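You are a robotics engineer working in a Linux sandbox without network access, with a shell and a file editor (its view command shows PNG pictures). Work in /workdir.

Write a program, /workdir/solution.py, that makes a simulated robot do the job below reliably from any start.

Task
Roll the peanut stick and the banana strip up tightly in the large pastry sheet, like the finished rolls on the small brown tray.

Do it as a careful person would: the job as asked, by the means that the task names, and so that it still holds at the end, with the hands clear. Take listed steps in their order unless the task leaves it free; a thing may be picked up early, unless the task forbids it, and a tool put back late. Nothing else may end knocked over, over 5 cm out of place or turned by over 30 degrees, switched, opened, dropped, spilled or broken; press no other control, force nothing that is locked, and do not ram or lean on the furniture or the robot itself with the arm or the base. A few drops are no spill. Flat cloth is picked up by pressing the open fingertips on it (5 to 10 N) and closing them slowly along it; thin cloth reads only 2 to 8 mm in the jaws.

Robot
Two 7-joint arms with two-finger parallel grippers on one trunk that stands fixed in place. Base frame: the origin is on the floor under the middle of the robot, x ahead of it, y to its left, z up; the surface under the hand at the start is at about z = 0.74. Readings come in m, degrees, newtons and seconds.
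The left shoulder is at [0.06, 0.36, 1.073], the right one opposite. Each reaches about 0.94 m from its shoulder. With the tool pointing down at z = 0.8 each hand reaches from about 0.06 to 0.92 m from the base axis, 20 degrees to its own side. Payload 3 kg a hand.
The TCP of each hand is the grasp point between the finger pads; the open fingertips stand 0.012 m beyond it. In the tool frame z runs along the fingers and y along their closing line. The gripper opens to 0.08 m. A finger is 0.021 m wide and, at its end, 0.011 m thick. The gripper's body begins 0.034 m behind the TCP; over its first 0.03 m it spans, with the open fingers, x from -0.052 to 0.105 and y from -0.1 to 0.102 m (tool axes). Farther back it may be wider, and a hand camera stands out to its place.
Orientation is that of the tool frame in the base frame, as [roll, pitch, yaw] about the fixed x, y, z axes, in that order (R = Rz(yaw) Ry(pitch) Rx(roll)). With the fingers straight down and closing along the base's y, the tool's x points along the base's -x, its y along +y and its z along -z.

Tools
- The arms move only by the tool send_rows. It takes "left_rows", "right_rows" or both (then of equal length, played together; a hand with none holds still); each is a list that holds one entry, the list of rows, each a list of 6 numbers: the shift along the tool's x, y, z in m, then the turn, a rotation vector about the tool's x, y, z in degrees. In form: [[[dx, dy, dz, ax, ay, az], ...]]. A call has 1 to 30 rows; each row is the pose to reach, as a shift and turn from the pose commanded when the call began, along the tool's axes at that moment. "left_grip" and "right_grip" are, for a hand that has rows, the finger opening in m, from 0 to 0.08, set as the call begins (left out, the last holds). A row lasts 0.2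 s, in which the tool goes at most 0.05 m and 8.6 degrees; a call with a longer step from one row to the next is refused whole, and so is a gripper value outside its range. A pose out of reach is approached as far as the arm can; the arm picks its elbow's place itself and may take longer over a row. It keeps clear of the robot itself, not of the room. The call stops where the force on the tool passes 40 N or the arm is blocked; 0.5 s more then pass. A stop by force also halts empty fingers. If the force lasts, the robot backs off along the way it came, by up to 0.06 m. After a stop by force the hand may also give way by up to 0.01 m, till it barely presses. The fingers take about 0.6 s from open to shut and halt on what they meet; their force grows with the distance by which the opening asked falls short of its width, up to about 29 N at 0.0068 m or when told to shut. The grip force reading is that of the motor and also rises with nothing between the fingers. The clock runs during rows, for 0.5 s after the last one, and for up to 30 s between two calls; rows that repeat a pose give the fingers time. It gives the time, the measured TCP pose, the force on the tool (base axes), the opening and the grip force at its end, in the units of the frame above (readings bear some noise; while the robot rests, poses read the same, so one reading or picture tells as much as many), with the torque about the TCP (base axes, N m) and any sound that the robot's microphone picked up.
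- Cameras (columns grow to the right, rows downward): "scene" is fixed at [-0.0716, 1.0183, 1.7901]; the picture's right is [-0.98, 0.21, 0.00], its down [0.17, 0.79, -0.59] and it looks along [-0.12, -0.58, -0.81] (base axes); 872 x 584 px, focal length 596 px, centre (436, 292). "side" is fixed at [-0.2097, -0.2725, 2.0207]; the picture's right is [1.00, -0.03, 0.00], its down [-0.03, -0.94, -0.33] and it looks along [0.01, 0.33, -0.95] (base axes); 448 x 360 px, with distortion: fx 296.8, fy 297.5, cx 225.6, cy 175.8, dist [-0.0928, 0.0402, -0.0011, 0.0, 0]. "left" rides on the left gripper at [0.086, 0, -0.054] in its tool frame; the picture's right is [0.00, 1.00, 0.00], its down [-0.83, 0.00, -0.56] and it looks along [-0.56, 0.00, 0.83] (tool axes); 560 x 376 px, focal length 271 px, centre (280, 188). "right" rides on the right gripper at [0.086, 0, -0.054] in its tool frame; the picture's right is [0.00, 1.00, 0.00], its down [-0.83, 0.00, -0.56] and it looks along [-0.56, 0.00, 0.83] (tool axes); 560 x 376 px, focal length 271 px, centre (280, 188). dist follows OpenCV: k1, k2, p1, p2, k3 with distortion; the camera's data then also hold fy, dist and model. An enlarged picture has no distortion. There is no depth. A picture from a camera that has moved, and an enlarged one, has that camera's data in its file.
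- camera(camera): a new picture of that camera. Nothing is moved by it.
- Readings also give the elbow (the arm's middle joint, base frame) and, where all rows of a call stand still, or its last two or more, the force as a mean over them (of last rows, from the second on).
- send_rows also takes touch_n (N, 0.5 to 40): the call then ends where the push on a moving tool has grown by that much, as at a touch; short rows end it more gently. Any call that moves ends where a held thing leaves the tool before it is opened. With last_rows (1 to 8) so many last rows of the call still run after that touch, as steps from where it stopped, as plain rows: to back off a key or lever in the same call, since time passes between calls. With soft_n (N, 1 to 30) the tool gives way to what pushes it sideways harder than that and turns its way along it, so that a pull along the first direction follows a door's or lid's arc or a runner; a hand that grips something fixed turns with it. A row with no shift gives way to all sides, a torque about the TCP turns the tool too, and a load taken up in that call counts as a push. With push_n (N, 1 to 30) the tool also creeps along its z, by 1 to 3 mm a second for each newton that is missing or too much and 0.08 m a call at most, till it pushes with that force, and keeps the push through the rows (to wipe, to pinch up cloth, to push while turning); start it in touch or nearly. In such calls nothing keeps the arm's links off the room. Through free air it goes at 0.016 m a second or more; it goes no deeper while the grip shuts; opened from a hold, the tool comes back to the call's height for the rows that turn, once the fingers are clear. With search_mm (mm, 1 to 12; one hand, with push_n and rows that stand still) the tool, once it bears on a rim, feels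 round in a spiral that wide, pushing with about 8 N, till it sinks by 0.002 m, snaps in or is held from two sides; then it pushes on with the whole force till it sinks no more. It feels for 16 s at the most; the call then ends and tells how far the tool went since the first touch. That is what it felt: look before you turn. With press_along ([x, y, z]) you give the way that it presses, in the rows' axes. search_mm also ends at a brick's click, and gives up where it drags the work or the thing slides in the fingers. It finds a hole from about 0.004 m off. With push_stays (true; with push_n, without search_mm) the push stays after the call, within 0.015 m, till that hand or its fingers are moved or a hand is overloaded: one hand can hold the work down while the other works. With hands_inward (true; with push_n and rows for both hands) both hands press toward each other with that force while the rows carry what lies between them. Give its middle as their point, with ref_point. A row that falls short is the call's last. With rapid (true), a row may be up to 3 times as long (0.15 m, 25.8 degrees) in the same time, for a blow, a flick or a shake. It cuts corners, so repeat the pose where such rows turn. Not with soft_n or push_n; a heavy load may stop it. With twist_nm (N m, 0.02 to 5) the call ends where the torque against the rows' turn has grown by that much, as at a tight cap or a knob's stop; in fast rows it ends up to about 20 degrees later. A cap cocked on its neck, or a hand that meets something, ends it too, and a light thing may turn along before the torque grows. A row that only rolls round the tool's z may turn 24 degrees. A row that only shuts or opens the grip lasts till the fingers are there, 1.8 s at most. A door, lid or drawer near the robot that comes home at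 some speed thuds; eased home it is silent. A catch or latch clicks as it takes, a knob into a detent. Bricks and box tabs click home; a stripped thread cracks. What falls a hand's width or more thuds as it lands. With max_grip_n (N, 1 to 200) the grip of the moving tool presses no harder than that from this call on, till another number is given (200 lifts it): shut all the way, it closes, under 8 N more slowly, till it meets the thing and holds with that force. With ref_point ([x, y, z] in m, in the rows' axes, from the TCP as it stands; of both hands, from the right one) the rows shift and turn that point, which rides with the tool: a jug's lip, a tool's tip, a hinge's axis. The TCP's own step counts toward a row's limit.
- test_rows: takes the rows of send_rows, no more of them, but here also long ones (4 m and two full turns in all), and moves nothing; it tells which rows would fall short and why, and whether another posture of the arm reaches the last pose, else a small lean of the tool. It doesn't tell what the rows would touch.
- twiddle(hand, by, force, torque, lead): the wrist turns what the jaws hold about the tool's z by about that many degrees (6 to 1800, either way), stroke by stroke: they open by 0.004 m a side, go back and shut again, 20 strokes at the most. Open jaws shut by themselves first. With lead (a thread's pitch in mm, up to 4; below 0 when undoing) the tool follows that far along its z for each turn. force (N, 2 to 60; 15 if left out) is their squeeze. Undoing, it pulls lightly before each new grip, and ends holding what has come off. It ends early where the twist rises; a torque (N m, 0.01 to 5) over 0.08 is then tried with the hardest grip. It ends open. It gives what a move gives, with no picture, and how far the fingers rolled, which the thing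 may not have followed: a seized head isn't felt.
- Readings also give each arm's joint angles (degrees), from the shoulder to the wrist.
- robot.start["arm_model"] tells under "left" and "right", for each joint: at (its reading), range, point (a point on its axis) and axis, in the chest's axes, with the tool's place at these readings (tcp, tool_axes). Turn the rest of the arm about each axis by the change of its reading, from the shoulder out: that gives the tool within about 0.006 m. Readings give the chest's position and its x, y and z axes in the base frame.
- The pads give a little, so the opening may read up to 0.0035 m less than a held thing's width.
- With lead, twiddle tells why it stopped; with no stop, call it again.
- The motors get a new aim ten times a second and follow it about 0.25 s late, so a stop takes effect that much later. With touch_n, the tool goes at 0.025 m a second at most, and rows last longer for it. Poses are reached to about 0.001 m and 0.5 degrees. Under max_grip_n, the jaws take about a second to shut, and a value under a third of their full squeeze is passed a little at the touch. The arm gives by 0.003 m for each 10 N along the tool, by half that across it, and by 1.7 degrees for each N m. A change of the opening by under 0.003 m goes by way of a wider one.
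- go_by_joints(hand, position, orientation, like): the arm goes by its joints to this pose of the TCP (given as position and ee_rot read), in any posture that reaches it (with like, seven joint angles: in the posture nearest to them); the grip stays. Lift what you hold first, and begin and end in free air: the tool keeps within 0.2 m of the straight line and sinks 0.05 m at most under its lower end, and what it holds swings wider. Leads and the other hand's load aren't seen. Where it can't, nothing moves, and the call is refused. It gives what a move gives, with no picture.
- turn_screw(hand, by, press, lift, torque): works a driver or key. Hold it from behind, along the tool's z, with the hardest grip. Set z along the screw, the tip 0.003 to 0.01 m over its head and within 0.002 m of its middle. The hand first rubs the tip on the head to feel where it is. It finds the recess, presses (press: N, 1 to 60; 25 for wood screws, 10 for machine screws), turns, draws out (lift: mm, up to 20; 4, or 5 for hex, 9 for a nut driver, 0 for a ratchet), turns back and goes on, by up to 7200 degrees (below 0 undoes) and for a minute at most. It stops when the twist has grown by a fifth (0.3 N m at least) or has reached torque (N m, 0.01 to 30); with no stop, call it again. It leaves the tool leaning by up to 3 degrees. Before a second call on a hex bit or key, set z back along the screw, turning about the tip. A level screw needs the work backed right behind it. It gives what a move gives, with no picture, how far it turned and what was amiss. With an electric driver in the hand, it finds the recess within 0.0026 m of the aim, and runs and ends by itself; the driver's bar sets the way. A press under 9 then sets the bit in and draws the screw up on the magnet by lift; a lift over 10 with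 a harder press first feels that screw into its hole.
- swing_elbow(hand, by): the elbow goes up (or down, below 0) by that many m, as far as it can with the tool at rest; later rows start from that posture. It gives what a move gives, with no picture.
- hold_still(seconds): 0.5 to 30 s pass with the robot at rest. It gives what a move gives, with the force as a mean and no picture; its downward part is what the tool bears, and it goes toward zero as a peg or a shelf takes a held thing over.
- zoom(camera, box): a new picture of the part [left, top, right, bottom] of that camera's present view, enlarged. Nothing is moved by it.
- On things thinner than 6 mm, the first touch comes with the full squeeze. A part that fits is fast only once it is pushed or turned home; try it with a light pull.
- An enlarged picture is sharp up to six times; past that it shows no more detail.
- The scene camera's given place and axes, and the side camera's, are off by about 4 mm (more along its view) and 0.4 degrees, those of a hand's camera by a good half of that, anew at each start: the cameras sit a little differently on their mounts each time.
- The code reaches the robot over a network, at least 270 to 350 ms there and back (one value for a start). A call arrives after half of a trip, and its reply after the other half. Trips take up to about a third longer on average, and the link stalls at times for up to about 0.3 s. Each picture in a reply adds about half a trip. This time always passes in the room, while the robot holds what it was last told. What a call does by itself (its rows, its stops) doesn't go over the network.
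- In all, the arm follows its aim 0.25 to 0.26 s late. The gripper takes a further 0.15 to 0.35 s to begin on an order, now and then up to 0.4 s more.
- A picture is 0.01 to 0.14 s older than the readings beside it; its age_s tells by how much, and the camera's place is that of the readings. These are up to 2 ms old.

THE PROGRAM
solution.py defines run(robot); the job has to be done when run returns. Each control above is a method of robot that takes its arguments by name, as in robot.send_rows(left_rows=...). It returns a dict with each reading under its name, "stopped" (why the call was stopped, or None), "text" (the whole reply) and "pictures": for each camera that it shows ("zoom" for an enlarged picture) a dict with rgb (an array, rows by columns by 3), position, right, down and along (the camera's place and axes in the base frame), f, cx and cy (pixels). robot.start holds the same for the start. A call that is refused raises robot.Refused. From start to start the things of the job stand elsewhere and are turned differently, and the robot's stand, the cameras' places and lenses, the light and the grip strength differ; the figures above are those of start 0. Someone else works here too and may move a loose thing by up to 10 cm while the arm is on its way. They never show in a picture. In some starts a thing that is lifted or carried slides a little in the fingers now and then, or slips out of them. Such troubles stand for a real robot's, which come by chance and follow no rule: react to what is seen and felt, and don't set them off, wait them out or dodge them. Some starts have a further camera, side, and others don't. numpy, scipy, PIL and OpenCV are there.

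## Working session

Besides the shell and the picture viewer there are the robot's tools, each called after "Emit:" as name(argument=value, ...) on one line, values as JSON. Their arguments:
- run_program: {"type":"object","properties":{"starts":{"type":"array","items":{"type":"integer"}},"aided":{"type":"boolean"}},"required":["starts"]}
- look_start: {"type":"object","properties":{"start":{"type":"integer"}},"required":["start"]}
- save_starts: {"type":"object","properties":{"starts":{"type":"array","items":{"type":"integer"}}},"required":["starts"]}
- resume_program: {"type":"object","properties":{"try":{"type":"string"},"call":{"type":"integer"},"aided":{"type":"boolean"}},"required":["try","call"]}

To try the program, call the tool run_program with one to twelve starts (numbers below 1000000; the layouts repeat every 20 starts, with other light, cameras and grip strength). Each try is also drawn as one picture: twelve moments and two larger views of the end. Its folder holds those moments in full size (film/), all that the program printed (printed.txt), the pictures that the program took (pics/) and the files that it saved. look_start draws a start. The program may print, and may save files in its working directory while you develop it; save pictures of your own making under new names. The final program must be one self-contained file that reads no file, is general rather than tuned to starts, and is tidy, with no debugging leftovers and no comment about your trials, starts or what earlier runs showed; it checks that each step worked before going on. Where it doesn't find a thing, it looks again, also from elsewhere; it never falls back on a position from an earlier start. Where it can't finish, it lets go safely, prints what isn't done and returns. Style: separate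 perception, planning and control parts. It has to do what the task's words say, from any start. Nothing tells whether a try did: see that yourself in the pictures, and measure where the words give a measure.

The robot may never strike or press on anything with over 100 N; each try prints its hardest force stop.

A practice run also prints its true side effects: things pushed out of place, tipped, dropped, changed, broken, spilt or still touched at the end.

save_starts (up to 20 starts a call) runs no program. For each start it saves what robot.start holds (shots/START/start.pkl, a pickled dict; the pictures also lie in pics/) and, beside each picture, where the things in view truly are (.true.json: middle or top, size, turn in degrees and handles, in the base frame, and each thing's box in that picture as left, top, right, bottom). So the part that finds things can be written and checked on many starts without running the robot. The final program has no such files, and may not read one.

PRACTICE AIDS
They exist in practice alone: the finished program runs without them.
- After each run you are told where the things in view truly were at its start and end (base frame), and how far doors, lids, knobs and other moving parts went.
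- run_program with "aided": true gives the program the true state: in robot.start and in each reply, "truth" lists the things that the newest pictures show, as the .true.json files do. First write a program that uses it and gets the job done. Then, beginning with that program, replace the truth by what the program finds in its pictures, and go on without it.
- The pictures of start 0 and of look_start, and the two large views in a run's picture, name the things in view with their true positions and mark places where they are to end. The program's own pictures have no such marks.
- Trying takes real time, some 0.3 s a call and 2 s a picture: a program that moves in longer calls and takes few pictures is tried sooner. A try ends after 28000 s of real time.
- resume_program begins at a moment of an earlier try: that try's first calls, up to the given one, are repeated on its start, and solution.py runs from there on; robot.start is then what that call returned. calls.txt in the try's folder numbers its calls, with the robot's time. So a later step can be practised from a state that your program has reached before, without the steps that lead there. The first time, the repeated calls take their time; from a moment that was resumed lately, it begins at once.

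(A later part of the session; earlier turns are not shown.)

```bash
cd /workdir; cat dev/main.py | sed -n 420,1000p
```

```text
                                                  np.degrees(self.TILT)))
        return poses

    def beside(self, z):
        return self.poses([(self.touch + 0.006, z)], self.OPENING)

    def lift(self):
        return self.poses([(np.maximum(self.touch - 0.001 - self.SLOPE * (z + self.DEPTH), 0.002), z)
                           for z in (-self.DEPTH, -0.005, 0.0, self.LIFT)], self.OPENING)

    def closing(self):
        """(opening, poses) in small steps, so that the outer fingers stay under the edge."""
        openings = np.linspace(self.OPENING, 0, int(np.ceil(self.OPENING / 0.009)) + 1)[1:]
        return [(opening, self.poses([(max(-0.006, -0.002 - 0.003 * i), self.LIFT)], opening))
                for i, opening in enumerate(openings)]


def pinch_poses(board, edge, z):
    """Both hands astride the near edge, with the inner fingers over the sheet."""
    return {hand: [board.tip(hand, edge.u[hand] + PINCH_INSET - PINCH_OPENING / 2, edge.v + sign * HAND_SPAN, z)]
            for hand, sign in HANDS.items()}


@dataclass
class Flap:
    side: int
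    bite: float                 # how much of the flap the jaws take up
    drag: float                 # how far taking it draws the fillings along
    tilt: float                 # of the hands as they take it
    height: float               # of the bundle under it
    taut: float                 # how far it is drawn beyond its length

    def arc(self, edge, foot):
        """Waypoints (u, z, tilt) that carry the edge over the bundle, whose foot is at u = foot, and draw it taut."""
        side, lean = self.side, -self.side * 25.0
        length = abs(edge.middle - foot) - self.bite
        radius = length - self.height + 0.003
        foot += side * self.drag
        rise = [(foot + side * 0.85 * length * np.cos(angle), 0.85 * length * np.sin(angle), self.tilt * part)
                for angle, part in zip(np.radians([25, 45, 65]), (1.0, 0.67, 0.33))]
        over = [(foot - side * slack * radius * np.sin(angle), self.height + slack * radius * np.cos(angle), lean * part)
                for angle, slack, part in zip(np.radians([0, 25, 50, 70]), (0.9, 0.92, 0.95, 1.0), (0, 0.3, 0.6, 0.9))]
        return rise + over + [(foot - side * (radius + self.taut), self.height + 0.005, lean)]


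FAR_FLAP = Flap(FAR, bite=0.011, drag=0.0, tilt=15.0, height=0.0175, taut=0.003)
NEAR_FLAP = Flap(NEAR, bite=0.018, drag=0.010, tilt=0.0, height=0.0195, taut=0.006)


def lies_at(board, stick, u, v, slack):
    """Whether a filling lies along v at this place."""
    if stick is None:
        return False
    off_u, off_v, _ = np.abs(board.from_base(stick.middle) - [u, v, 0])
    return off_u < slack and off_v < slack + 0.003 and abs(line_angle(stick.yaw - board.yaw - 90)) < 8


def fetching_hand(stick):
    """The hand on the stick's side, unless the stick lies too near that shoulder."""
    near, other = sorted(HANDS, key=lambda hand: np.linalg.norm(stick.middle[:2] - SHOULDERS[hand]))
    cramped = np.linalg.norm(stick.middle[:2] - SHOULDERS[near]) < 0.31
    return other if cramped and np.linalg.norm(stick.middle[:2] - SHOULDERS[other]) < 0.82 else near


def grasp_pose(hand, stick, above=0.0):
    """Jaws across the stick, with the fingertips a little under its middle."""
    outboard = -90 * HANDS[hand]
    return stick.middle + [0, 0, FINGERTIP - 0.003 + above], pointing_down(outboard + line_angle(stick.yaw - outboard))


# ----------------------------------------------------------------------------------------------------- control

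class Arms:
    """Moves the hands to poses (position, axes) in the base frame."""

    ELBOW_OUT = [-35, 60, 68, 120, -72, 58, -15]
    ELBOW_HEIGHT = 1.17

    def __init__(self, robot):
        self.robot, self.state = robot, robot.start
        self.aim = {hand: self.pose(hand) for hand in HANDS}

    def pose(self, hand):
        turned = Rotation.from_euler('xyz', self.state[hand + '_ee_rot'], degrees=True)
        return np.array(self.state[hand + '_position'], float), turned.as_matrix()

    def opening(self, hand):
        return self.state[hand + '_grip_width']

    def path(self, goals, step, swing):
        """Poses row by row through each hand's goals, the hands keeping pace."""
        paths = {hand: [self.aim[hand]] for hand in goals}
        for poses in zip(*goals.values()):
            legs = {hand: (position - paths[hand][-1][0], Rotation.from_matrix(paths[hand][-1][1].T @ axes).as_rotvec())
                    for hand, (position, axes) in zip(goals, poses)}
            rows = max(max(np.linalg.norm(shift) / step, np.degrees(np.linalg.norm(spin)) / swing)
                       for shift, spin in legs.values())
            for hand, (shift, spin) in legs.items():
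                position, axes = paths[hand][-1]
                paths[hand] += [(position + shift * part, axes @ Rotation.from_rotvec(spin * part).as_matrix())
                                for part in np.linspace(0, 1, int(rows) + 2)[1:]]
        return {hand: path[1:] for hand, path in paths.items()}

    def move(self, goals, grip=None, step=0.045, swing=8.0, hold=0, **options):
        """Go through goals {hand: [poses]}. Returns whether the hands got there without being stopped."""
        paths = {hand: path + path[-1:] * hold for hand, path in self.path(goals, step, swing).items()}
        if grip is not None:
            options.setdefault('max_grip_n', 200)
        for first in range(0, len(next(iter(paths.values()))), 30):
            call = dict(options)
            for hand, path in paths.items():
                start, start_axes = self.aim[hand]
                call[hand + '_rows'] = [[[*(start_axes.T @ (position - start)).tolist(),
                                          *Rotation.from_matrix(start_axes.T @ axes).as_rotvec(degrees=True).tolist()]
                                         for position, axes in path[first:first + 30]]]
                if grip is not None:
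                    call[hand + '_grip'] = float(grip)
                self.aim[hand] = path[first:first + 30][-1]
            self.state = self.robot.send_rows(**call)
            if self.state['stopped']:
                self.aim.update({hand: self.pose(hand) for hand in goals})
                return False
        return all([self.take_stock(hand) for hand in goals])

    def take_stock(self, hand):
        """Go on from where the hand truly is. Returns whether that is where it was sent."""
        (position, axes), (wanted, wanted_axes) = self.pose(hand), self.aim[hand]
        askew = np.degrees(Rotation.from_matrix(axes.T @ wanted_axes).magnitude()) > 2.0
        self.aim[hand] = position, axes if askew else wanted_axes
        return not askew and np.linalg.norm(position - wanted) < 0.012

    def stay(self, hands, grip=None, hold=0, **options):
        return self.move({hand: [self.aim[hand]] for hand in hands}, grip, hold=hold, **options)

    def let_go(self, hands, opening):
        self.stay(hands, opening, hold=2, max_grip_n=12)

    def holding_sheet(self):
        return all(self.opening(hand) > 0.0007 for hand in HANDS)

    def rise(self, hands, by, step=0.015):
        return self.move({hand: [(self.aim[hand][0] + [0, 0, by], self.aim[hand][1])] for hand in hands}, step=step)

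    def elbows_in(self):
        return [hand for hand in HANDS if self.state[hand + '_elbow'][2] > self.ELBOW_HEIGHT + 0.12]

    def spread_elbow(self, hand, pose):
        """Go to pose with the elbow swung outward, which keeps the forearms apart when the hands work side by side."""
        angles = Rotation.from_matrix(pose[1]).as_euler('xyz', degrees=True)
        try:
            self.state = self.robot.go_by_joints(hand=hand, position=pose[0].tolist(), orientation=angles.tolist(),
                                                 like=self.ELBOW_OUT)
            _, y, z = self.state[hand + '_elbow']
            if z > self.ELBOW_HEIGHT + 0.03 and HANDS[hand] * y > SHOULDERS['left'][1]:
                self.state = self.robot.swing_elbow(hand=hand, by=self.ELBOW_HEIGHT - z)
            self.aim[hand] = self.pose(hand)
        except self.robot.Refused:
            self.aim[hand] = self.pose(hand)
            self.move({hand: [pose]})


# ----------------------------------------------------------------------------------------------------- the job

class Job:
    def __init__(self, robot):
        self.arms, self.eyes = Arms(robot), Eyes(robot)
        self.board = None

    def do(self):
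        self.find_board()
        self.lay_fillings()
        self.wind_far_flap()
        self.firm_bundle()
        self.wind_near_flap()
        self.firm_roll()

    def withdraw(self):
        """Let go, and take both hands up and aside."""
        arms = self.arms
        for hand in HANDS:
            if arms.aim[hand][0][2] < TABLE + 0.1:
                arms.let_go([hand], min(OPEN, arms.opening(hand) + 0.02))
                arms.rise([hand], 0.08)
        arms.move({hand: [rest_pose(hand)] for hand in HANDS}, OPEN)

    def spread_elbow(self, hand, board):
        """Bring the hand to its side of the board with the elbow out. Returns its pose."""
        aside = board.tip(hand, 0.05, HANDS[hand] * 0.17, 0.15)
        self.arms.move({other: [rest_pose(other)] for other in HANDS if other != hand})
        self.arms.spread_elbow(hand, aside)
        return aside

    # Looking

    def find_board(self):
        """Find the board, and calibrate both cameras on its rim."""
        for _ in range(3):
            board = self.search_board()
            shots = []
            for hand, sign in HANDS.items():
                aside = self.spread_elbow(hand, board)
                for distance, heading, pitch in ((0.30, 0, 80), (0.24, -90 * sign, 70)):
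                    self.arms.move({hand: [camera_pose(board.origin, distance, board.yaw + heading, pitch)]})
                    shots.append((hand, self.eyes.look(hand).picture))
                self.arms.move({hand: [aside]})
            self.arms.move(both_hands(board, 0.0, [(0.07, 0.11, 0)], span=0.105))
            shots += [(hand, self.eyes.look(hand).picture) for hand in HANDS]
            self.board = self.eyes.calibrate(shots, board)
            if self.board is not None:
                return
        raise GiveUp('the rim of the pastry board could not be measured')

    def search_board(self):
        for x, shift, z in ((0.5, 0.0, 1.03), (0.45, 0.15, 1.12), (0.45, -0.15, 1.12), (0.65, 0.0, 1.12)):
            self.arms.move({hand: [(np.array([x, sign * 0.33 + shift, z]), rest_pose(hand)[1])]
                            for hand, sign in HANDS.items()}, OPEN)
            for hand in HANDS:
                board = rough_board(self.eyes.look(hand))
                if board is not None:
                    return board
        raise GiveUp('the pastry board was not found')

    def survey(self, u):
        """Views of the board from both hands above u. The board's frame follows, should it have been moved."""
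        for _ in range(2):
            above = both_hands(self.board, 0.0, [(u, 0.11, 0)], span=0.105)
            self.arms.move(above, OPEN)
            for hand in self.arms.elbows_in():
                self.spread_elbow(hand, self.board)
                self.arms.move(above)
            views = {hand: self.eyes.look(hand) for hand in HANDS}
            board, _ = fit_board([(hand, view.picture) for hand, view in views.items()], self.board, self.eyes.mounts)
            if board is None:
                self.board = self.search_board()
            else:
                self.board = board
                return views
        raise GiveUp('the pastry board was lost from sight')

    def search_stick(self, name):
        """Look for a filling beside the board, on it, and then further round."""
        for hand, u, v in (('left', 0.0, 0.42), ('right', 0.0, -0.2), ('left', 0.15, 0.6), ('left', 0.15, 0.25)):
            sign = HANDS[hand]
            position = np.array([0.48 + u, self.board.origin[1] + v, 1.02])
            self.arms.move({other: [(position, rest_pose(hand)[1]) if other == hand else rest_pose(other, 0.42)]
                            for other in HANDS}, OPEN)
            stick = find_stick(self.eyes.look(hand), self.board, name, position - [0, sign * 0.15, 0], 0.36)
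            if stick is not None:
                return stick
        raise GiveUp(f'the {name} was not found')

    # Sliding the sheet

    def slide_out(self):
        """Slide the sheet till its far edge stands out over the rim. Returns that edge and the last views."""
        for _ in range(9):
            views = self.survey(0.06)
            edge = Pastry(views, self.board).edge(FAR)
            if OVERHANG_RANGE[0] < edge.overhangs.min() and edge.overhangs.max() < OVERHANG_RANGE[1]:
                return edge, views
            self.slide(slide_stroke(self.board, edge))
        raise GiveUp("the sheet's edge could not be brought out over the board's rim")

    def slide(self, poses):
        """Make a stroke. The fingers bear on the sheet only while they move: at rest the arms would chatter."""
        def leg(first, last):
            return {hand: way[first:last] for hand, way in poses.items()}

        if self.arms.move(leg(0, 1), SLIDE_OPENING) and self.arms.move(leg(1, 2), step=0.012):
            self.arms.move(leg(2, None), step=0.0025)
        self.arms.rise(HANDS, 0.03)

    # Laying the fillings

    def lay_fillings(self):
        """Lay both fillings on the sheet, along its far edge, and push them together."""
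        for _ in range(4):
            edge, views = self.slide_out()
            u = edge.middle - INNER_FLAP - STICK_WIDTH
            astray = {name: place for name, place in zip(FILLINGS, (u - LAY_GAP, u + LAY_GAP))
                      if not lies_at(self.board, find_on_board(views, self.board, name), place, edge.v, slack=0.011)}
            for name, place in astray.items():
                self.lay(name, place, edge.v)
            if not astray and abs(self.squeeze(u, edge.v, 0.068, 0.0, max_grip_n=8) - 2 * STICK_WIDTH) < 0.005:
                return
        raise GiveUp('the fillings do not lie side by side on the sheet')

    def lay(self, name, u, v):
        stick = self.search_stick(name)
        for _ in range(6):
            hand = fetching_hand(stick)
            if self.pick(hand, name, stick):
                self.put(hand, u, v)
            self.arms.let_go([hand], 0.027)
            self.arms.rise([hand], 0.06, step=0.03)
            stick = find_stick(self.eyes.look(hand), self.board, name, self.arms.aim[hand][0], 0.16)
            stick = stick or self.search_stick(name)
            if lies_at(self.board, stick, u, v, slack=0.005):
                return
        raise GiveUp(f'the {name} could not be laid on the sheet')

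    def pick(self, hand, name, stick):
        """Take a filling where it is seen from right above. Returns whether it is in the jaws."""
        arms = self.arms
        arms.move({other: [rest_pose(other, 0.55 if other == 'left' else 0.42)] for other in HANDS if other != hand})
        for _ in range(4):
            arms.move({hand: [grasp_pose(hand, stick, above=0.075)]}, 0.027)
            expected, stick = stick, find_stick(self.eyes.look(hand), self.board, name, stick.middle, 0.16)
            if stick is None:
                return False
            if np.linalg.norm(stick.middle - expected.middle) < 0.015 and abs(line_angle(stick.yaw - expected.yaw)) < 10:
                break
        else:
            return False
        if not arms.move({hand: [grasp_pose(hand, stick, above=0.022)]}, step=0.02):
            return False
        if not arms.move({hand: [grasp_pose(hand, stick)]}, step=0.003, touch_n=4):
            arms.rise([hand], 0.001)
        for _ in range(2):
            arms.stay([hand], 0.0, max_grip_n=12)
            if arms.opening(hand) < STICK_WIDTH + 0.002:
                return arms.opening(hand) > STICK_WIDTH - 0.005
            # The dish's rim is in the jaws too: grip above it.
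            arms.let_go([hand], 0.027)
            arms.rise([hand], 0.004)
        return False

    def put(self, hand, u, v):
        """Carry the filling low to the sheet and lower it till it touches."""
        arms = self.arms
        above = self.board.tip(hand, u, v, 0.035)
        lifted = np.r_[arms.aim[hand][0][:2], above[0][2]], arms.aim[hand][1]
        if arms.move({hand: [lifted]}, step=0.015) and arms.move({hand: [above]}, step=0.03):
            if arms.move({hand: [self.board.tip(hand, u, v, 0.014)]}, step=0.01):
                arms.move({hand: [self.board.tip(hand, u, v, 0.003)]}, step=0.0015, touch_n=2.5)

    def squeeze(self, u, v, opening, closed, **options):
        """Stroke down both sides of what lies at (u, v) and press it together. Returns its width."""
        arms, hand = self.arms, 'left' if self.board.origin[1] > 0 else 'right'
        arms.move({other: [self.board.tip(hand, u, v, 0.05) if other == hand else rest_pose(other)] for other in HANDS},
                  opening)
        arms.move({hand: [self.board.tip(hand, u, v, 0.032)]}, step=0.01)
        width = 0.0
        if arms.move({hand: [self.board.tip(hand, u, v, 0.004)]}, step=0.004, touch_n=6):
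            arms.stay([hand], closed, hold=2, **options)
            width = arms.opening(hand)
            arms.let_go([hand], 0.072)
        arms.rise([hand], 0.045)
        return width

    # Winding

    def wind_far_flap(self):
        for _ in range(4):
            edge, views = self.slide_out()
            sticks = [find_on_board(views, self.board, name) for name in FILLINGS]
            if any(stick is None for stick in sticks):
                raise GiveUp('a filling is no longer on the sheet')
            foot = max(self.board.from_base(stick.middle)[0] for stick in sticks) + STICK_WIDTH / 2
            if self.scoop_edge(edge) and self.carry_over(FAR_FLAP, edge, foot) and self.is_wound(FAR, edge, foot):
                return
        raise GiveUp('the far flap of the sheet could not be wound round the fillings')

    def wind_near_flap(self):
        for _ in range(4):
            views = self.survey(-0.02)
            edge = Pastry(views, self.board).edge(NEAR)
            foot = Pastry(views, self.board, z=0.015).reach(FAR, edge.v, spread=0.04) - 2 * STICK_WIDTH - 0.003
            if self.pinch_edge(edge) and self.carry_over(NEAR_FLAP, edge, foot) and self.is_wound(NEAR, edge, foot):
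                return
        raise GiveUp('the near flap of the sheet could not be wound round the fillings')

    def is_wound(self, side, edge, foot):
        """True if this side's flap is off the board and hides the fillings, False if it lies flat for another try."""
        pastry = Pastry(self.survey(foot - side * STICK_WIDTH), self.board, z=0.01)
        lengths = [side * (pastry.reach(side, edge.v + along) - foot) for along in (-0.06, 0, 0.06)]
        if max(lengths) < 0.025 and pastry.bare() < 0.3:
            return True
        if min(lengths) > 0.045:
            return False
        raise GiveUp('a flap of the sheet lies crumpled against the fillings')

    def scoop_edge(self, edge):
        """Take the overhanging far edge in both hands. Returns whether both hold it; if not, they let go again."""
        arms, scoop = self.arms, Scoop(self.board, edge)
        if (arms.move(scoop.beside(0.04), scoop.OPENING) and arms.move(scoop.beside(0.03), step=0.012)
                and arms.move(scoop.beside(-scoop.DEPTH), step=0.012) and arms.move(scoop.lift(), step=0.003)):
            for opening, poses in scoop.closing():
                arms.move(poses, opening, hold=0 if opening else 3)
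            if arms.holding_sheet():
                return True
        self.leave_edge()
        return False

    def pinch_edge(self, edge):
        """Pinch up the near edge in both hands. Returns whether both hold it; if not, they let go again."""
        arms = self.arms
        if (arms.move(pinch_poses(self.board, edge, 0.03), PINCH_OPENING)
                and arms.move(pinch_poses(self.board, edge, 0.004), step=0.012) and arms.stay(HANDS, hold=5, push_n=8)):
            arms.stay(HANDS, 0.0, hold=4, push_n=8)
            if any(arms.move(pinch_poses(self.board, edge, 0.006), 0.0, hold=2) for _ in range(3)) and arms.holding_sheet():
                return True
        arms.rise(HANDS, 0.002)
        self.leave_edge()
        return False

    def leave_edge(self):
        self.arms.let_go(HANDS, 0.04)
        self.arms.rise(HANDS, 0.04, step=0.008)

    def carry_over(self, flap, edge, foot):
        """Carry the held edge over the bundle and stroke it out. If it slips, lay it back and return False."""
        arms, arc = self.arms, flap.arc(edge, foot)
        way_back = {hand: [arms.aim[hand]] for hand in HANDS}
        for waypoints in (arc[:3], arc[3:6]):
            poses = both_hands(self.board, edge.v, waypoints)
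            if not (arms.move(poses, step=0.007, swing=4) and arms.holding_sheet()):
                arms.move(way_back, step=0.007, swing=4)
                self.leave_edge()
                return False
            way_back = {hand: poses[hand][::-1] + way_back[hand] for hand in HANDS}
        arms.move(both_hands(self.board, edge.v, arc[6:]), step=0.007, swing=4)
        arms.stay(HANDS, 0.008)
        u, z, tilt = arc[-1]
        away = [(u - flap.side * 0.012, z + 0.002, tilt), (u - flap.side * 0.02, 0.055, 0)]
        arms.move(both_hands(self.board, edge.v, away), step=0.006)
        return True

    def firm_bundle(self):
        """Stroke the end of the inner flap down beside the fillings."""
        bundle = Pastry(self.survey(0.04), self.board, z=0.012)
        v = bundle.edge(NEAR).v
        self.squeeze(bundle.reach(FAR, v, spread=0.04) - 0.0185, v, 0.044, 0.0345)

    def firm_roll(self):
        """Stroke the seam down all along the roll, and again where the roll is still too wide."""
        roll, loose = Pastry(self.survey(0.03), self.board, z=0.012), SEAM_STROKES
        for _ in range(3):
            for v in np.add(loose, roll.middle):
                self.squeeze(roll.reach(NEAR, v, spread=0.012) + 0.0195, v, 0.047, 0.036)
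            roll = Pastry(self.survey(0.03), self.board, z=0.012)
            if roll.bare() > 0.1:
                raise GiveUp('a filling shows from under the sheet')
            loose = [along for along in SEAM_STROKES if roll.width(roll.middle + along) > ROLL_WIDTH]
            if not loose:
                return
        raise GiveUp('the roll is not tight all along')


def run(robot):
    job = Job(robot)
    try:
        job.do()
    except (GiveUp, robot.Refused) as reason:
        print(f'The roll is not finished: {reason}.')
    job.withdraw()
```

```bash
cd /workdir; ls runs/045_start798; cat runs/045_start798/log.txt | head -120; cat dev/exp.py; cat dev/hook.py; cat dev/side.py
```

```text
calls.log
calls.txt
film
film.png
log.txt
pics
printed.txt
solution.py
v01_searchboard_left.pkl
v02_findboard_left.pkl
v03_findboard_left.pkl
v04_findboard_right.pkl
v05_findboard_right.pkl
v06_findboard_left.pkl
v07_findboard_right.pkl
v08_slideout_left.pkl
v09_slideout_right.pkl
v10_slideout_left.pkl
v11_slideout_right.pkl
v12_slideout_left.pkl
v13_slideout_right.pkl
v14_searchstickpe_left.pkl
v15_laype_left.pkl
v16_laype_left.pkl
v17_searchstickba_left.pkl
v18_layba_left.pkl
v19_layba_left.pkl
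v20_slideout_left.pkl
v21_slideout_right.pkl
v22_slideout_left.pkl
v23_slideout_right.pkl
v24_windfarflap_left.pkl
v25_windfarflap_right.pkl
v26_firmbundle_left.pkl
v27_firmbundle_right.pkl
v28_windnearflap_left.pkl
v29_windnearflap_right.pkl
v30_windnearflap_left.pkl
v31_windnearflap_right.pkl
v32_windnearflap_left.pkl
v33_windnearflap_right.pkl
v34_None_left.pkl
v35_None_right.pkl
v37_firmroll_left.pkl
v38_firmroll_right.pkl
v39_firmroll_left.pkl
v40_firmroll_right.pkl
v41_None_left.pkl
v42_None_right.pkl
v44_end_left.pkl
v45_end_right.pkl
x36_beforer.png
x43_afterr.png
x46_endl.png
x47_endr.png
[3] search_board -> Board([514.8 -99.3] 9.85) 
[10] spread_elbow left (., .) -> None 
[28] spread_elbow right (., .) -> None 
[39] find_board -> None Board([ 511.4 -104.2] 9.72) true [0.511, -0.104, 0.748] -80.0 mounts [array([-2.9,  1.1,  1.3,  3.7,  0.6,  3.6]), array([-2.5, -0.5, -1.9, -1.4,  1.4,  1.6])] wood [array([30.9, 43.1]), array([29.3, 41.4])]
[42] survey 60.0 -> . Board([ 511.5 -104.4] 9.73) sheet u[  38.   67. -101. -129.] v10 p[ 48. 249.  -4.] b[ 95. 252.  -4.]
[42] edge 1 -> Edge(v -1.0 u [65.3, 42.0]) 
[56] survey 60.0 -> . Board([ 511.5 -104.2] 9.71) sheet u[ 78.  92. -78. -91.] v5 p[ 48. 249.  -4.] b[ 95. 252.  -4.]
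[56] edge 1 -> Edge(v 0.0 u [91.0, 80.3]) 
[70] survey 60.0 -> . Board([ 511.5 -104.1] 9.72) sheet u[119. 119. -51. -50.] v1 p[ 48. 249.  -4.] b[ 95. 252.  -4.]
[70] edge 1 -> Edge(v 1.5 u [119.5, 120.3]) 
[70] slide_out -> (Edge(v 1.5 u [119.5, 120.3]), .) 
[70]    find peanut stick None 
[70]    find peanut stick None 
[70]    find banana strip None 
[70]    find banana strip None 
[81]    find peanut stick Stick([518.5 152.4 750. ] 88.8) err [ 1.5  3.4 -2. ] 0.8
[81] search_stick peanut stick -> Stick([518.5 152.4 750. ] 88.8) 
[86]    find peanut stick Stick([517.1 148.8 750. ] 89.1) err [ 0.1 -0.2 -2. ] 1.1
[94] pick left peanut stick Stick([518.5 152.4 750. ] 88.8) -> True w 0.0149 0.0801 gap 0.673
[103]    MOVE FAILED stopped in row 8 (left hand): the force on the tool changed by as much as was asked; the commanded pose now lies on the row's line, as far along as the tool got [('left', array([0.5, 0. , 0.8]))] {'step': 0.0015, 'touch_n': 2.5}
[103] put left 22.9 1.5 -> None w 0.0149 0.0801 gap 0.463
[106]    find peanut stick Stick([534.7 -97.4 765. ] 101.2) err [-0.3  1.6  0. ] 1.2
[106] lay peanut stick 22.9 1.5 -> None 
[111]    find banana strip Stick([565.7 162.5 750. ] 90.1) err [ 2.7  2.5 -2. ] 0.1
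[111] search_stick banana strip -> Stick([565.7 162.5 750. ] 90.1) 
[116]    find banana strip Stick([563.3 159.9 750. ] 90.0) err [ 0.3 -0.1 -2. ] 0.0
[125] pick left banana strip Stick([565.7 162.5 750. ] 90.1) -> True w 0.0149 0.0801 gap 0.677
[135]    MOVE FAILED stopped in row 8 (left hand): the force on the tool changed by as much as was asked; the commanded pose now lies on the row's line, as far along as the tool got [('left', array([-0.4, -0.7,  0.4]))] {'step': 0.0015, 'touch_n': 2.5}
[135] put left 56.9 1.5 -> None w 0.0149 0.0801 gap 0.466
[138]    find banana strip Stick([566.7 -92.2 765. ] 99.5) err [-0.3  1.8  0. ] 0.5
[138] lay banana strip 56.9 1.5 -> None 
[142] survey 60.0 -> . Board([ 511.6 -104.1] 9.76) sheet u[119. 119. -51. -50.] v1 p[24.  1.  9.] b[56.  1.  9.]
[142] edge 1 -> Edge(v 1.5 u [119.5, 120.0]) 
[142] slide_out -> (Edge(v 1.5 u [119.5, 120.0]), .) 
[142]    find peanut stick Stick([534.6 -93.3 765. ] 100.2) err [-0.4  5.7  0. ] 0.2
[142]    find peanut stick Stick([ 537.1 -104.5  765. ] 101.1) err [ 2.1 -5.5  0. ] 1.1
[142]    find banana strip Stick([566.4 -89.2 765. ] 99.5) err [-0.6  4.8  0. ] 0.5
[142]    find banana strip Stick([568.  -98.8 765. ] 99.6) err [ 1.  -4.8  0. ] 0.6
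[166] squeeze 39.8 1.5 68.0 0.0 -> 30.9 w 0.0677 0.0718 gap 0.544
[166] lay_fillings -> None 
[169] survey 60.0 -> . Board([ 511.6 -103.8] 9.75) sheet u[119. 119. -51. -51.] v1 p[31.  2.  9.] b[47.  1.  9.]
[169] edge 1 -> Edge(v 1.5 u [119.5, 120.0]) 
[169] slide_out -> (Edge(v 1.5 u [119.5, 120.0]), .) 
[169]    find peanut stick Stick([541.5 -92.4 765. ] 100.5) err [-0.5  4.6  0. ] 0.5
[169]    find peanut stick Stick([ 544.3 -102.9  765. ] 101.2) err [ 2.3 -5.9  0. ] 1.2
[169]    find banana strip Stick([556.9 -90.7 765. ] 99.8) err [-1.1  4.3  0. ] -0.2
[169]    find banana strip Stick([558.6 -99.8 765. ] 99.5) err [ 0.6 -4.8  0. ] -0.5
[193] scoop_edge Edge(v 1.5 u [119.5, 120.0]) -> True w 0.0013 0.0016 gap 0.188
[205] carry_over . Edge(v 1.5 u [119.5, 120.0]) 54.9 -> True w 0.009 0.0071 gap 0.268
[207] survey 38.9 -> . Board([ 511.3 -104. ] 9.74) sheet u[ 56.  56. -51. -49.] v1 p[26.  2.  9.] b[46.  1.  9.]
[207] bare -> 3.1 
[207] is_wound 1 Edge(v 1.5 u [119.5, 120.0]) 54.9 -> True 
[207] wind_far_flap -> None 
[209] survey 40.0 -> . Board([ 511.4 -104.2] 9.72) sheet u[ 56.  56. -51. -49.] v1 p[26.  2.  9.] b[45.  2.  9.]
[209] edge -1 -> Edge(v 1.0 u [-45.0, -44.0]) 
[223] squeeze 39.5 1.0 44.0 34.5 -> 34.4 w 0.0437 0.0715 gap 0.54
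[223] firm_bundle -> None 
[226] survey -20.0 -> . Board([ 511.5 -104.6] 9.70) sheet u[ 52.  56. -40. -41.] v2 p[30.  3.  9.] b[46.  2.  9.]
[226] edge -1 -> Edge(v 2.0 u [-39.0, -41.0]) 
[243] pinch_edge Edge(v 2.0 u [-39.0, -41.0]) -> False w 0.0395 0.04 gap 0.277
[244] survey -20.0 -> . Board([ 511.5 -104.6] 9.70) sheet u[ 51.  38. -38. -42.] v5 p[21.  6.  9.] b[37.  7.  9.]
[244] edge -1 -> Edge(v 3.0 u [-36.0, -42.5]) 
[256] pinch_edge Edge(v 3.0 u [-36.0, -42.5]) -> True w 0.0019 0.0021 gap 0.282
[265] carry_over . Edge(v 3.0 u [-36.0, -42.5]) 13.5 -> True w 0.0078 0.0079 gap 0.248
[267] survey 29.5 -> . Board([ 511.3 -104.2] 9.70) sheet u[31. 40.  5. -5.] v5 p[11.  6.  9.] b[27.  5.  9.]
[267] bare -> 60.8 
[267] is_wound -1 Edge(v 3.0 u [-36.0, -42.5]) 13.5 -> True 
[267] wind_near_flap -> None 
[270] survey 19.0 -> . Board([ 511.2 -104.2] 9.76) sheet u[31. 40.  5. -5.] v5 p[11.  6.  9.] b[27.  5.  9.]
[283] survey 30.0 -> . Board([ 511.3 -104.6] 9.75) sheet u[31. 40.  5. -5.] v5 p[11.  7.  9.] b[27.  5.  9.]
[297] squeeze 17.5 5.3 47.0 36.0 -> 36.1 w 0.0476 0.072 gap 0.54
[308] squeeze 16.5 -30.7 47.0 36.0 -> 36.2 w 0.0476 0.0719 gap 0.569
[318] squeeze 20.0 41.3 47.0 36.0 -> 36.1 w 0.0476 0.0722 gap 0.512
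[330] squeeze 16.5 -66.7 47.0 36.0 -> 36.0 w 0.0476 0.0722 gap 0.595
[342] squeeze 22.5 77.3 47.0 36.0 -> 36.0 w 0.0476 0.0717 gap 0.48
[345] survey 30.0 -> . Board([ 511.3 -104.8] 9.71) sheet u[31. 39.  5. -1.] v5 p[11.  6.  9.] b[26.  5.  9.]
[345] bare -> 58.1 
[345] width 5.7 -> 37.0 
[345] width -30.3 -> 37.5 
[345] width 41.7 -> 36.5 
[345] width -66.3 -> 32.0 
[345] width 77.7 -> 35.5 
[345] firm_roll -> None 
[347] survey 18.8 -> . Board([ 511.3 -104.2] 9.75) sheet u[31. 39.  5. -2.] v5 p[11.  5.  9.] b[26.  5.  9.]
[366] survey 30.0 -> . Board([ 511.4 -104.3] 9.75) sheet u[31. 39.  5. -2.] v5 p[11.  6.  9.] b[26.  5.  9.]
[366] bare -> 54.5 
[366] END widths [31.5 35.  37.  37.  38.  37.5 36.5 36.5 37.  36.3 35.5] bare 0.05449812809626271

PINCH_INSET=[0.025,0.029][START//20%2]; PINCH_OPENING=PINCH_INSET+0.010
NEAR_FLAP.bite=PINCH_INSET-0.007; NEAR_FLAP.drag=0.010+(PINCH_INSET-0.025)/2
_fr=Job.firm_roll
def _frx(self):
    c=self.board.from_base(TRUTH[PEANUT]['centre']); sideview(self,'before',FAR,c[0]+0.008,c[1])
    _fr(self)
    c=self.board.from_base(TRUTH[PEANUT]['centre']); sideview(self,'after',FAR,c[0]+0.008,c[1])
Job.firm_roll=_frx


# ======================= dev only
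import os, pickle, functools, time as _time, traceback
START = int(os.getcwd().split('start')[-1].split('_')[0]) if '_start' in os.getcwd() else 0
_log = open('log.txt', 'a') if '_start' in os.getcwd() else None
np.set_printoptions(precision=1, suppress=True, linewidth=200)
G = {}; TRUTH = {}; COUNT = [0]
def log(*a): print(f"[{G['job'].arms.state['t']:.0f}]" if 'job' in G else '', *a, file=_log, flush=True)
def _fk(model,q):
    R=np.eye(3); t=np.zeros(3); pts=[]; axs=[]
    for p,a,q0,qi in zip(model['point'],model['axis'],model['at'],q):
        p=R@np.array(p)+t; a=R@np.array(a); pts.append(p); axs.append(a)
        Q=Rotation.from_rotvec(a/np.linalg.norm(a)*np.radians(qi-q0)).as_matrix(); R=Q@R; t=Q@(t-p)+p
    return np.array(pts),np.array(axs)
def gap(arms):
    out=[]
    for h,k in HANDS.items():
        P,A=_fk(arms.robot.start['arm_model'][h],arms.state[h+'_joint angles']); out.append(P[5]-k*0.09*A[5])
    return round(float(np.linalg.norm(out[0]-out[1])),3)
def _look(self, hand):
    reply=self.robot.camera(camera=hand); pic=reply['pictures'][hand]
    for t in reply.get('truth', []): TRUTH[t['name']]=t
    COUNT[0]+=1; B=G['job'].board
    pickle.dump(dict(pic=pic,hand=hand,tag=G.get('tag'),truth=dict(TRUTH),mount=self.mounts[hand],wood=self.wood[hand],board=None if B is None else (*B.origin[:2],B.yaw)),open(f"v{COUNT[0]:02d}_{G.get('tag')}_{hand}.pkl",'wb'))
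    return View(pic,self.mounts[hand],self.wood[hand])
Eyes.look=_look
def fmt(x):
    if isinstance(x,Edge): return f"Edge(v {x.v*1e3:.1f} u {[round(float(u)*1e3,1) for u in x.u.values()]})"
    if isinstance(x,Stick): return f"Stick({x.middle*1e3} {x.yaw:.1f})"
    if isinstance(x,Board): return f"Board({x.origin[:2]*1e3} {x.yaw:.2f})"
    if isinstance(x,(float,np.floating)): return f"{x*1e3:.1f}"
    if isinstance(x,tuple): return '('+', '.join(map(fmt,x))+')'
    if isinstance(x,(str,int,bool,np.bool_)) or x is None: return str(x)
    return '.'
def true():
    B=G['job'].board
    if B is None or not TRUTH: return ''
    s=''
    try:
        c=B.from_base(TRUTH['large pastry sheet']['corners']); s+=f" sheet u{np.round(c[:,0]*1e3)} v{c[:,1].mean()*1e3:.0f}"
        for n in (PEANUT,BANANA): s+=f" {n[0]}{np.round(B.from_base(TRUTH[n]['centre'])*1e3)}"
    except KeyError: pass
    return s
def trace(cls,name,tag=False,after=None):
    f=getattr(cls,name)
    @functools.wraps(f)
    def g(self,*a,**k):
        old=G.get('tag')
        if tag: G['tag']=name.replace('_','')+(str(a[0])[:2].replace('-1','N') if a and isinstance(a[0],(int,str)) else '')
        r=f(self,*a,**k); G['tag']=old
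        log(name,*map(fmt,a),'->',fmt(r),after(self,*a) if after else '')
        return r
    setattr(cls,name,g)
_W=lambda j,*a: f"w {j.arms.opening('left')} {j.arms.opening('right')} gap {gap(j.arms)}"
for n in ('find_board',): trace(Job,n,True,lambda j: f"{fmt(j.board)} true {TRUTH.get('blue pastry board',{}).get('centre')} {TRUTH.get('blue pastry board',{}).get('yaw')} mounts {[m*1e3 for m in j.eyes.mounts.values()]} wood {[m*100 for m in j.eyes.wood.values()]}")
for n in ('search_board','search_stick','lay_fillings','slide_out','lay','firm_bundle','firm_roll','wind_far_flap','wind_near_flap'): trace(Job,n,True)
trace(Job,'survey',after=lambda j,u: fmt(j.board)+true())
trace(Pastry,'bare'); trace(Pastry,'width'); trace(Job,'is_wound'); trace(Arms,'spread_elbow'); trace(Pastry,'edge')
for n in ('pick','put','scoop_edge','pinch_edge','carry_over','squeeze'): trace(Job,n,after=_W)
_fs=find_stick
def find_stick(view,board,name,around,radius):
    r=_fs(view,board,name,around,radius); t=TRUTH.get(name)
    log('   find',name,fmt(r),'' if r is None or t is None else f"err {(r.middle-t['centre'])*1e3} {line_angle(r.yaw-t['yaw']):.1f}"); return r
_mv=Arms.move
def _move(self,goals,*a,**k):
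    r=_mv(self,goals,*a,**k); s=self.state
    if not r: log('   MOVE FAILED',s['stopped'],[(h,(self.pose(h)[0]-g[-1][0])*1e3) for h,g in goals.items()],k)
    if False: log('   push',[(G['job'].board.from_base(self.pose(h)[0])*1e3-[0,0,12],s[h+'_force']) for h in goals],'gap',gap(self))
    if 'lean' in s['text']: log('   LEAN',[l for l in s['text'].split('\n') if 'lean' in l])
    if gap(self)<0.14: log('   GAP',gap(self))
    return r
Arms.move=_move
def endviews(job,name,u,v=0.0):
    A=job.arms; B=job.board
    A.move({h:[camera_pose(B.to_base([u,v+k*0.085,0.01]),0.24,B.yaw-90*k,14)] for h,k in HANDS.items()},OPEN)
    for h,k in HANDS.items():
        p,R=A.pose(h); d=(B.to_base([u,v+k*0.07,0.013])-(p+R@[0.086,0,-0.054]))@np.array([R[:,1],R@[-0.8265,0,-0.5629],R@[-0.5629,0,0.8265]]).T
        c=np.array([280,188])+271.3*d[:2]/d[2]; w=271.3*0.055/d[2]
        rgb=A.robot.zoom(camera=h,box=[int(c[0]-w),int(c[1]-w*0.67),int(c[0]+w),int(c[1]+w*0.67)])['pictures']['zoom']['rgb']
        COUNT[0]+=1; cv2.imwrite(f'x{COUNT[0]:02d}_{name}{h[0]}.png',rgb[::-1,::-1,::-1])
def run(robot):
    job=G['job']=Job(robot)
    try: job.do()
    except (GiveUp, robot.Refused) as reason: log('GIVEUP',reason); print('GIVEUP',reason)
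    except Exception: log(traceback.format_exc()); print('CRASH')
    job.withdraw()
    try:
        G['tag']='end'; views=job.survey(0.03); P=Pastry(views,job.board,z=0.012)
        w=np.array([[P.reach(s,P.middle+a,0.004) for a in np.linspace(-0.075,0.075,11)] for s in (NEAR,FAR)])*1e3
        log('END widths',w[1]-w[0],'bare',P.bare())
        endviews(job,'end',np.median(w.mean(0))/1e3,P.middle)
    except Exception: log(traceback.format_exc())
_calls = open('calls.log', 'a') if '_start' in os.getcwd() else None
class Spy:
    def __init__(s, robot): s.r = robot; s.start = robot.start; s.Refused = robot.Refused
    def __getattr__(s, n):
        f = getattr(s.r, n)
        def g(**k):
            r = f(**k); B = G['job'].board if 'job' in G else None
            if n not in ('camera', 'zoom'):
                hs = [h for h in HANDS if h + '_rows' in k or k.get('hand') == h]
                def P(h):
                    R = Rotation.from_euler('xyz', r[h + '_ee_rot'], degrees=True).as_matrix(); p = np.array(r[h + '_position']) + FINGERTIP * R[:, 2]
                    return (B.from_base(p) if B else p) * 1e3
                print(f"[{r['t']:.1f}]", G.get('tag'), n, {a: (len(b[0]) if a.endswith('_rows') else (round(b, 4) if isinstance(b, float) else b)) for a, b in k.items() if a not in ('position', 'orientation', 'like', 'right_grip' if len(hs) == 2 else '', 'right_rows' if len(hs) == 2 else '')},
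                      *[f"| {h[0]} {P(h)} F{r[h + '_force']} w {r[h + '_grip_width']} g {r[h + '_grip_force']} E{np.round(np.array(r[h + '_elbow'])*100).astype(int)} q{np.round(r[h + '_joint angles']).astype(int)}" for h in hs], (r['stopped'] or '')[:70], file=_calls, flush=True)
            return r
        return g
_run0 = run
def run(robot): _run0(Spy(robot))
def revive(robot, folder, nl, nr):
    import glob
    robot = Spy(robot)
    if 'arm_model' not in robot.start: robot.start['arm_model'] = pickle.load(open('/workdir/shots/0/start.pkl', 'rb'))['arm_model']
    job = G['job'] = Job(robot)
    for h, n in (('left', nl), ('right', nr)):
        d = pickle.load(open(glob.glob(f'/workdir/runs/{folder}/v{n:02d}_*.pkl')[0], 'rb'))
        job.eyes.mounts[h] = d['mount']; job.eyes.wood[h] = d['wood']; job.board = Board(*d['board'])
    return job
def snap(job, name, hands=HANDS, box=(150, 170, 410, 345)):
    for h in hands:
        rgb = job.arms.robot.zoom(camera=h, box=list(box))['pictures']['zoom']['rgb']
        COUNT[0] += 1; cv2.imwrite(f'x{COUNT[0]:02d}_{name}{h[0]}.png', rgb[..., ::-1])
def variant():
    n=int(open('/workdir/dev/var.txt').read()); open('/workdir/dev/var.txt','w').write(str(n+1)); return n

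def sideview(job,name,side,u,v):
    A=job.arms; B=job.board; h='left' if B.origin[1]>0 else 'right'; k=HANDS[h]
    job.survey(u); aim=dict(A.aim)
    T=B.to_base([u,v,0.01])
    A.move({o:[rest_pose(o)] for o in HANDS if o!=h})
    A.move({h:[camera_pose(T,0.2,B.yaw-90*k-side*k*50,32)]},OPEN)
    p,R=A.pose(h); d=(T-(p+R@[0.086,0,-0.054]))@np.array([R[:,1],R@[-0.8265,0,-0.5629],R@[-0.5629,0,0.8265]]).T
    c=np.array([280,188])+271.3*d[:2]/d[2]; w=271.3*0.1/d[2]
    rgb=A.robot.zoom(camera=h,box=[int(max(0,c[0]-w)),int(max(0,c[1]-w*0.67)),int(min(559,c[0]+w)),int(min(375,c[1]+w*0.67))])['pictures']['zoom']['rgb']
    COUNT[0]+=1; cv2.imwrite(f'x{COUNT[0]:02d}_{name}{h[0]}.png',rgb[::-1,::-1,::-1])
    A.move({h:[aim[h]]}); A.move({o:[aim[o]] for o in HANDS})
```

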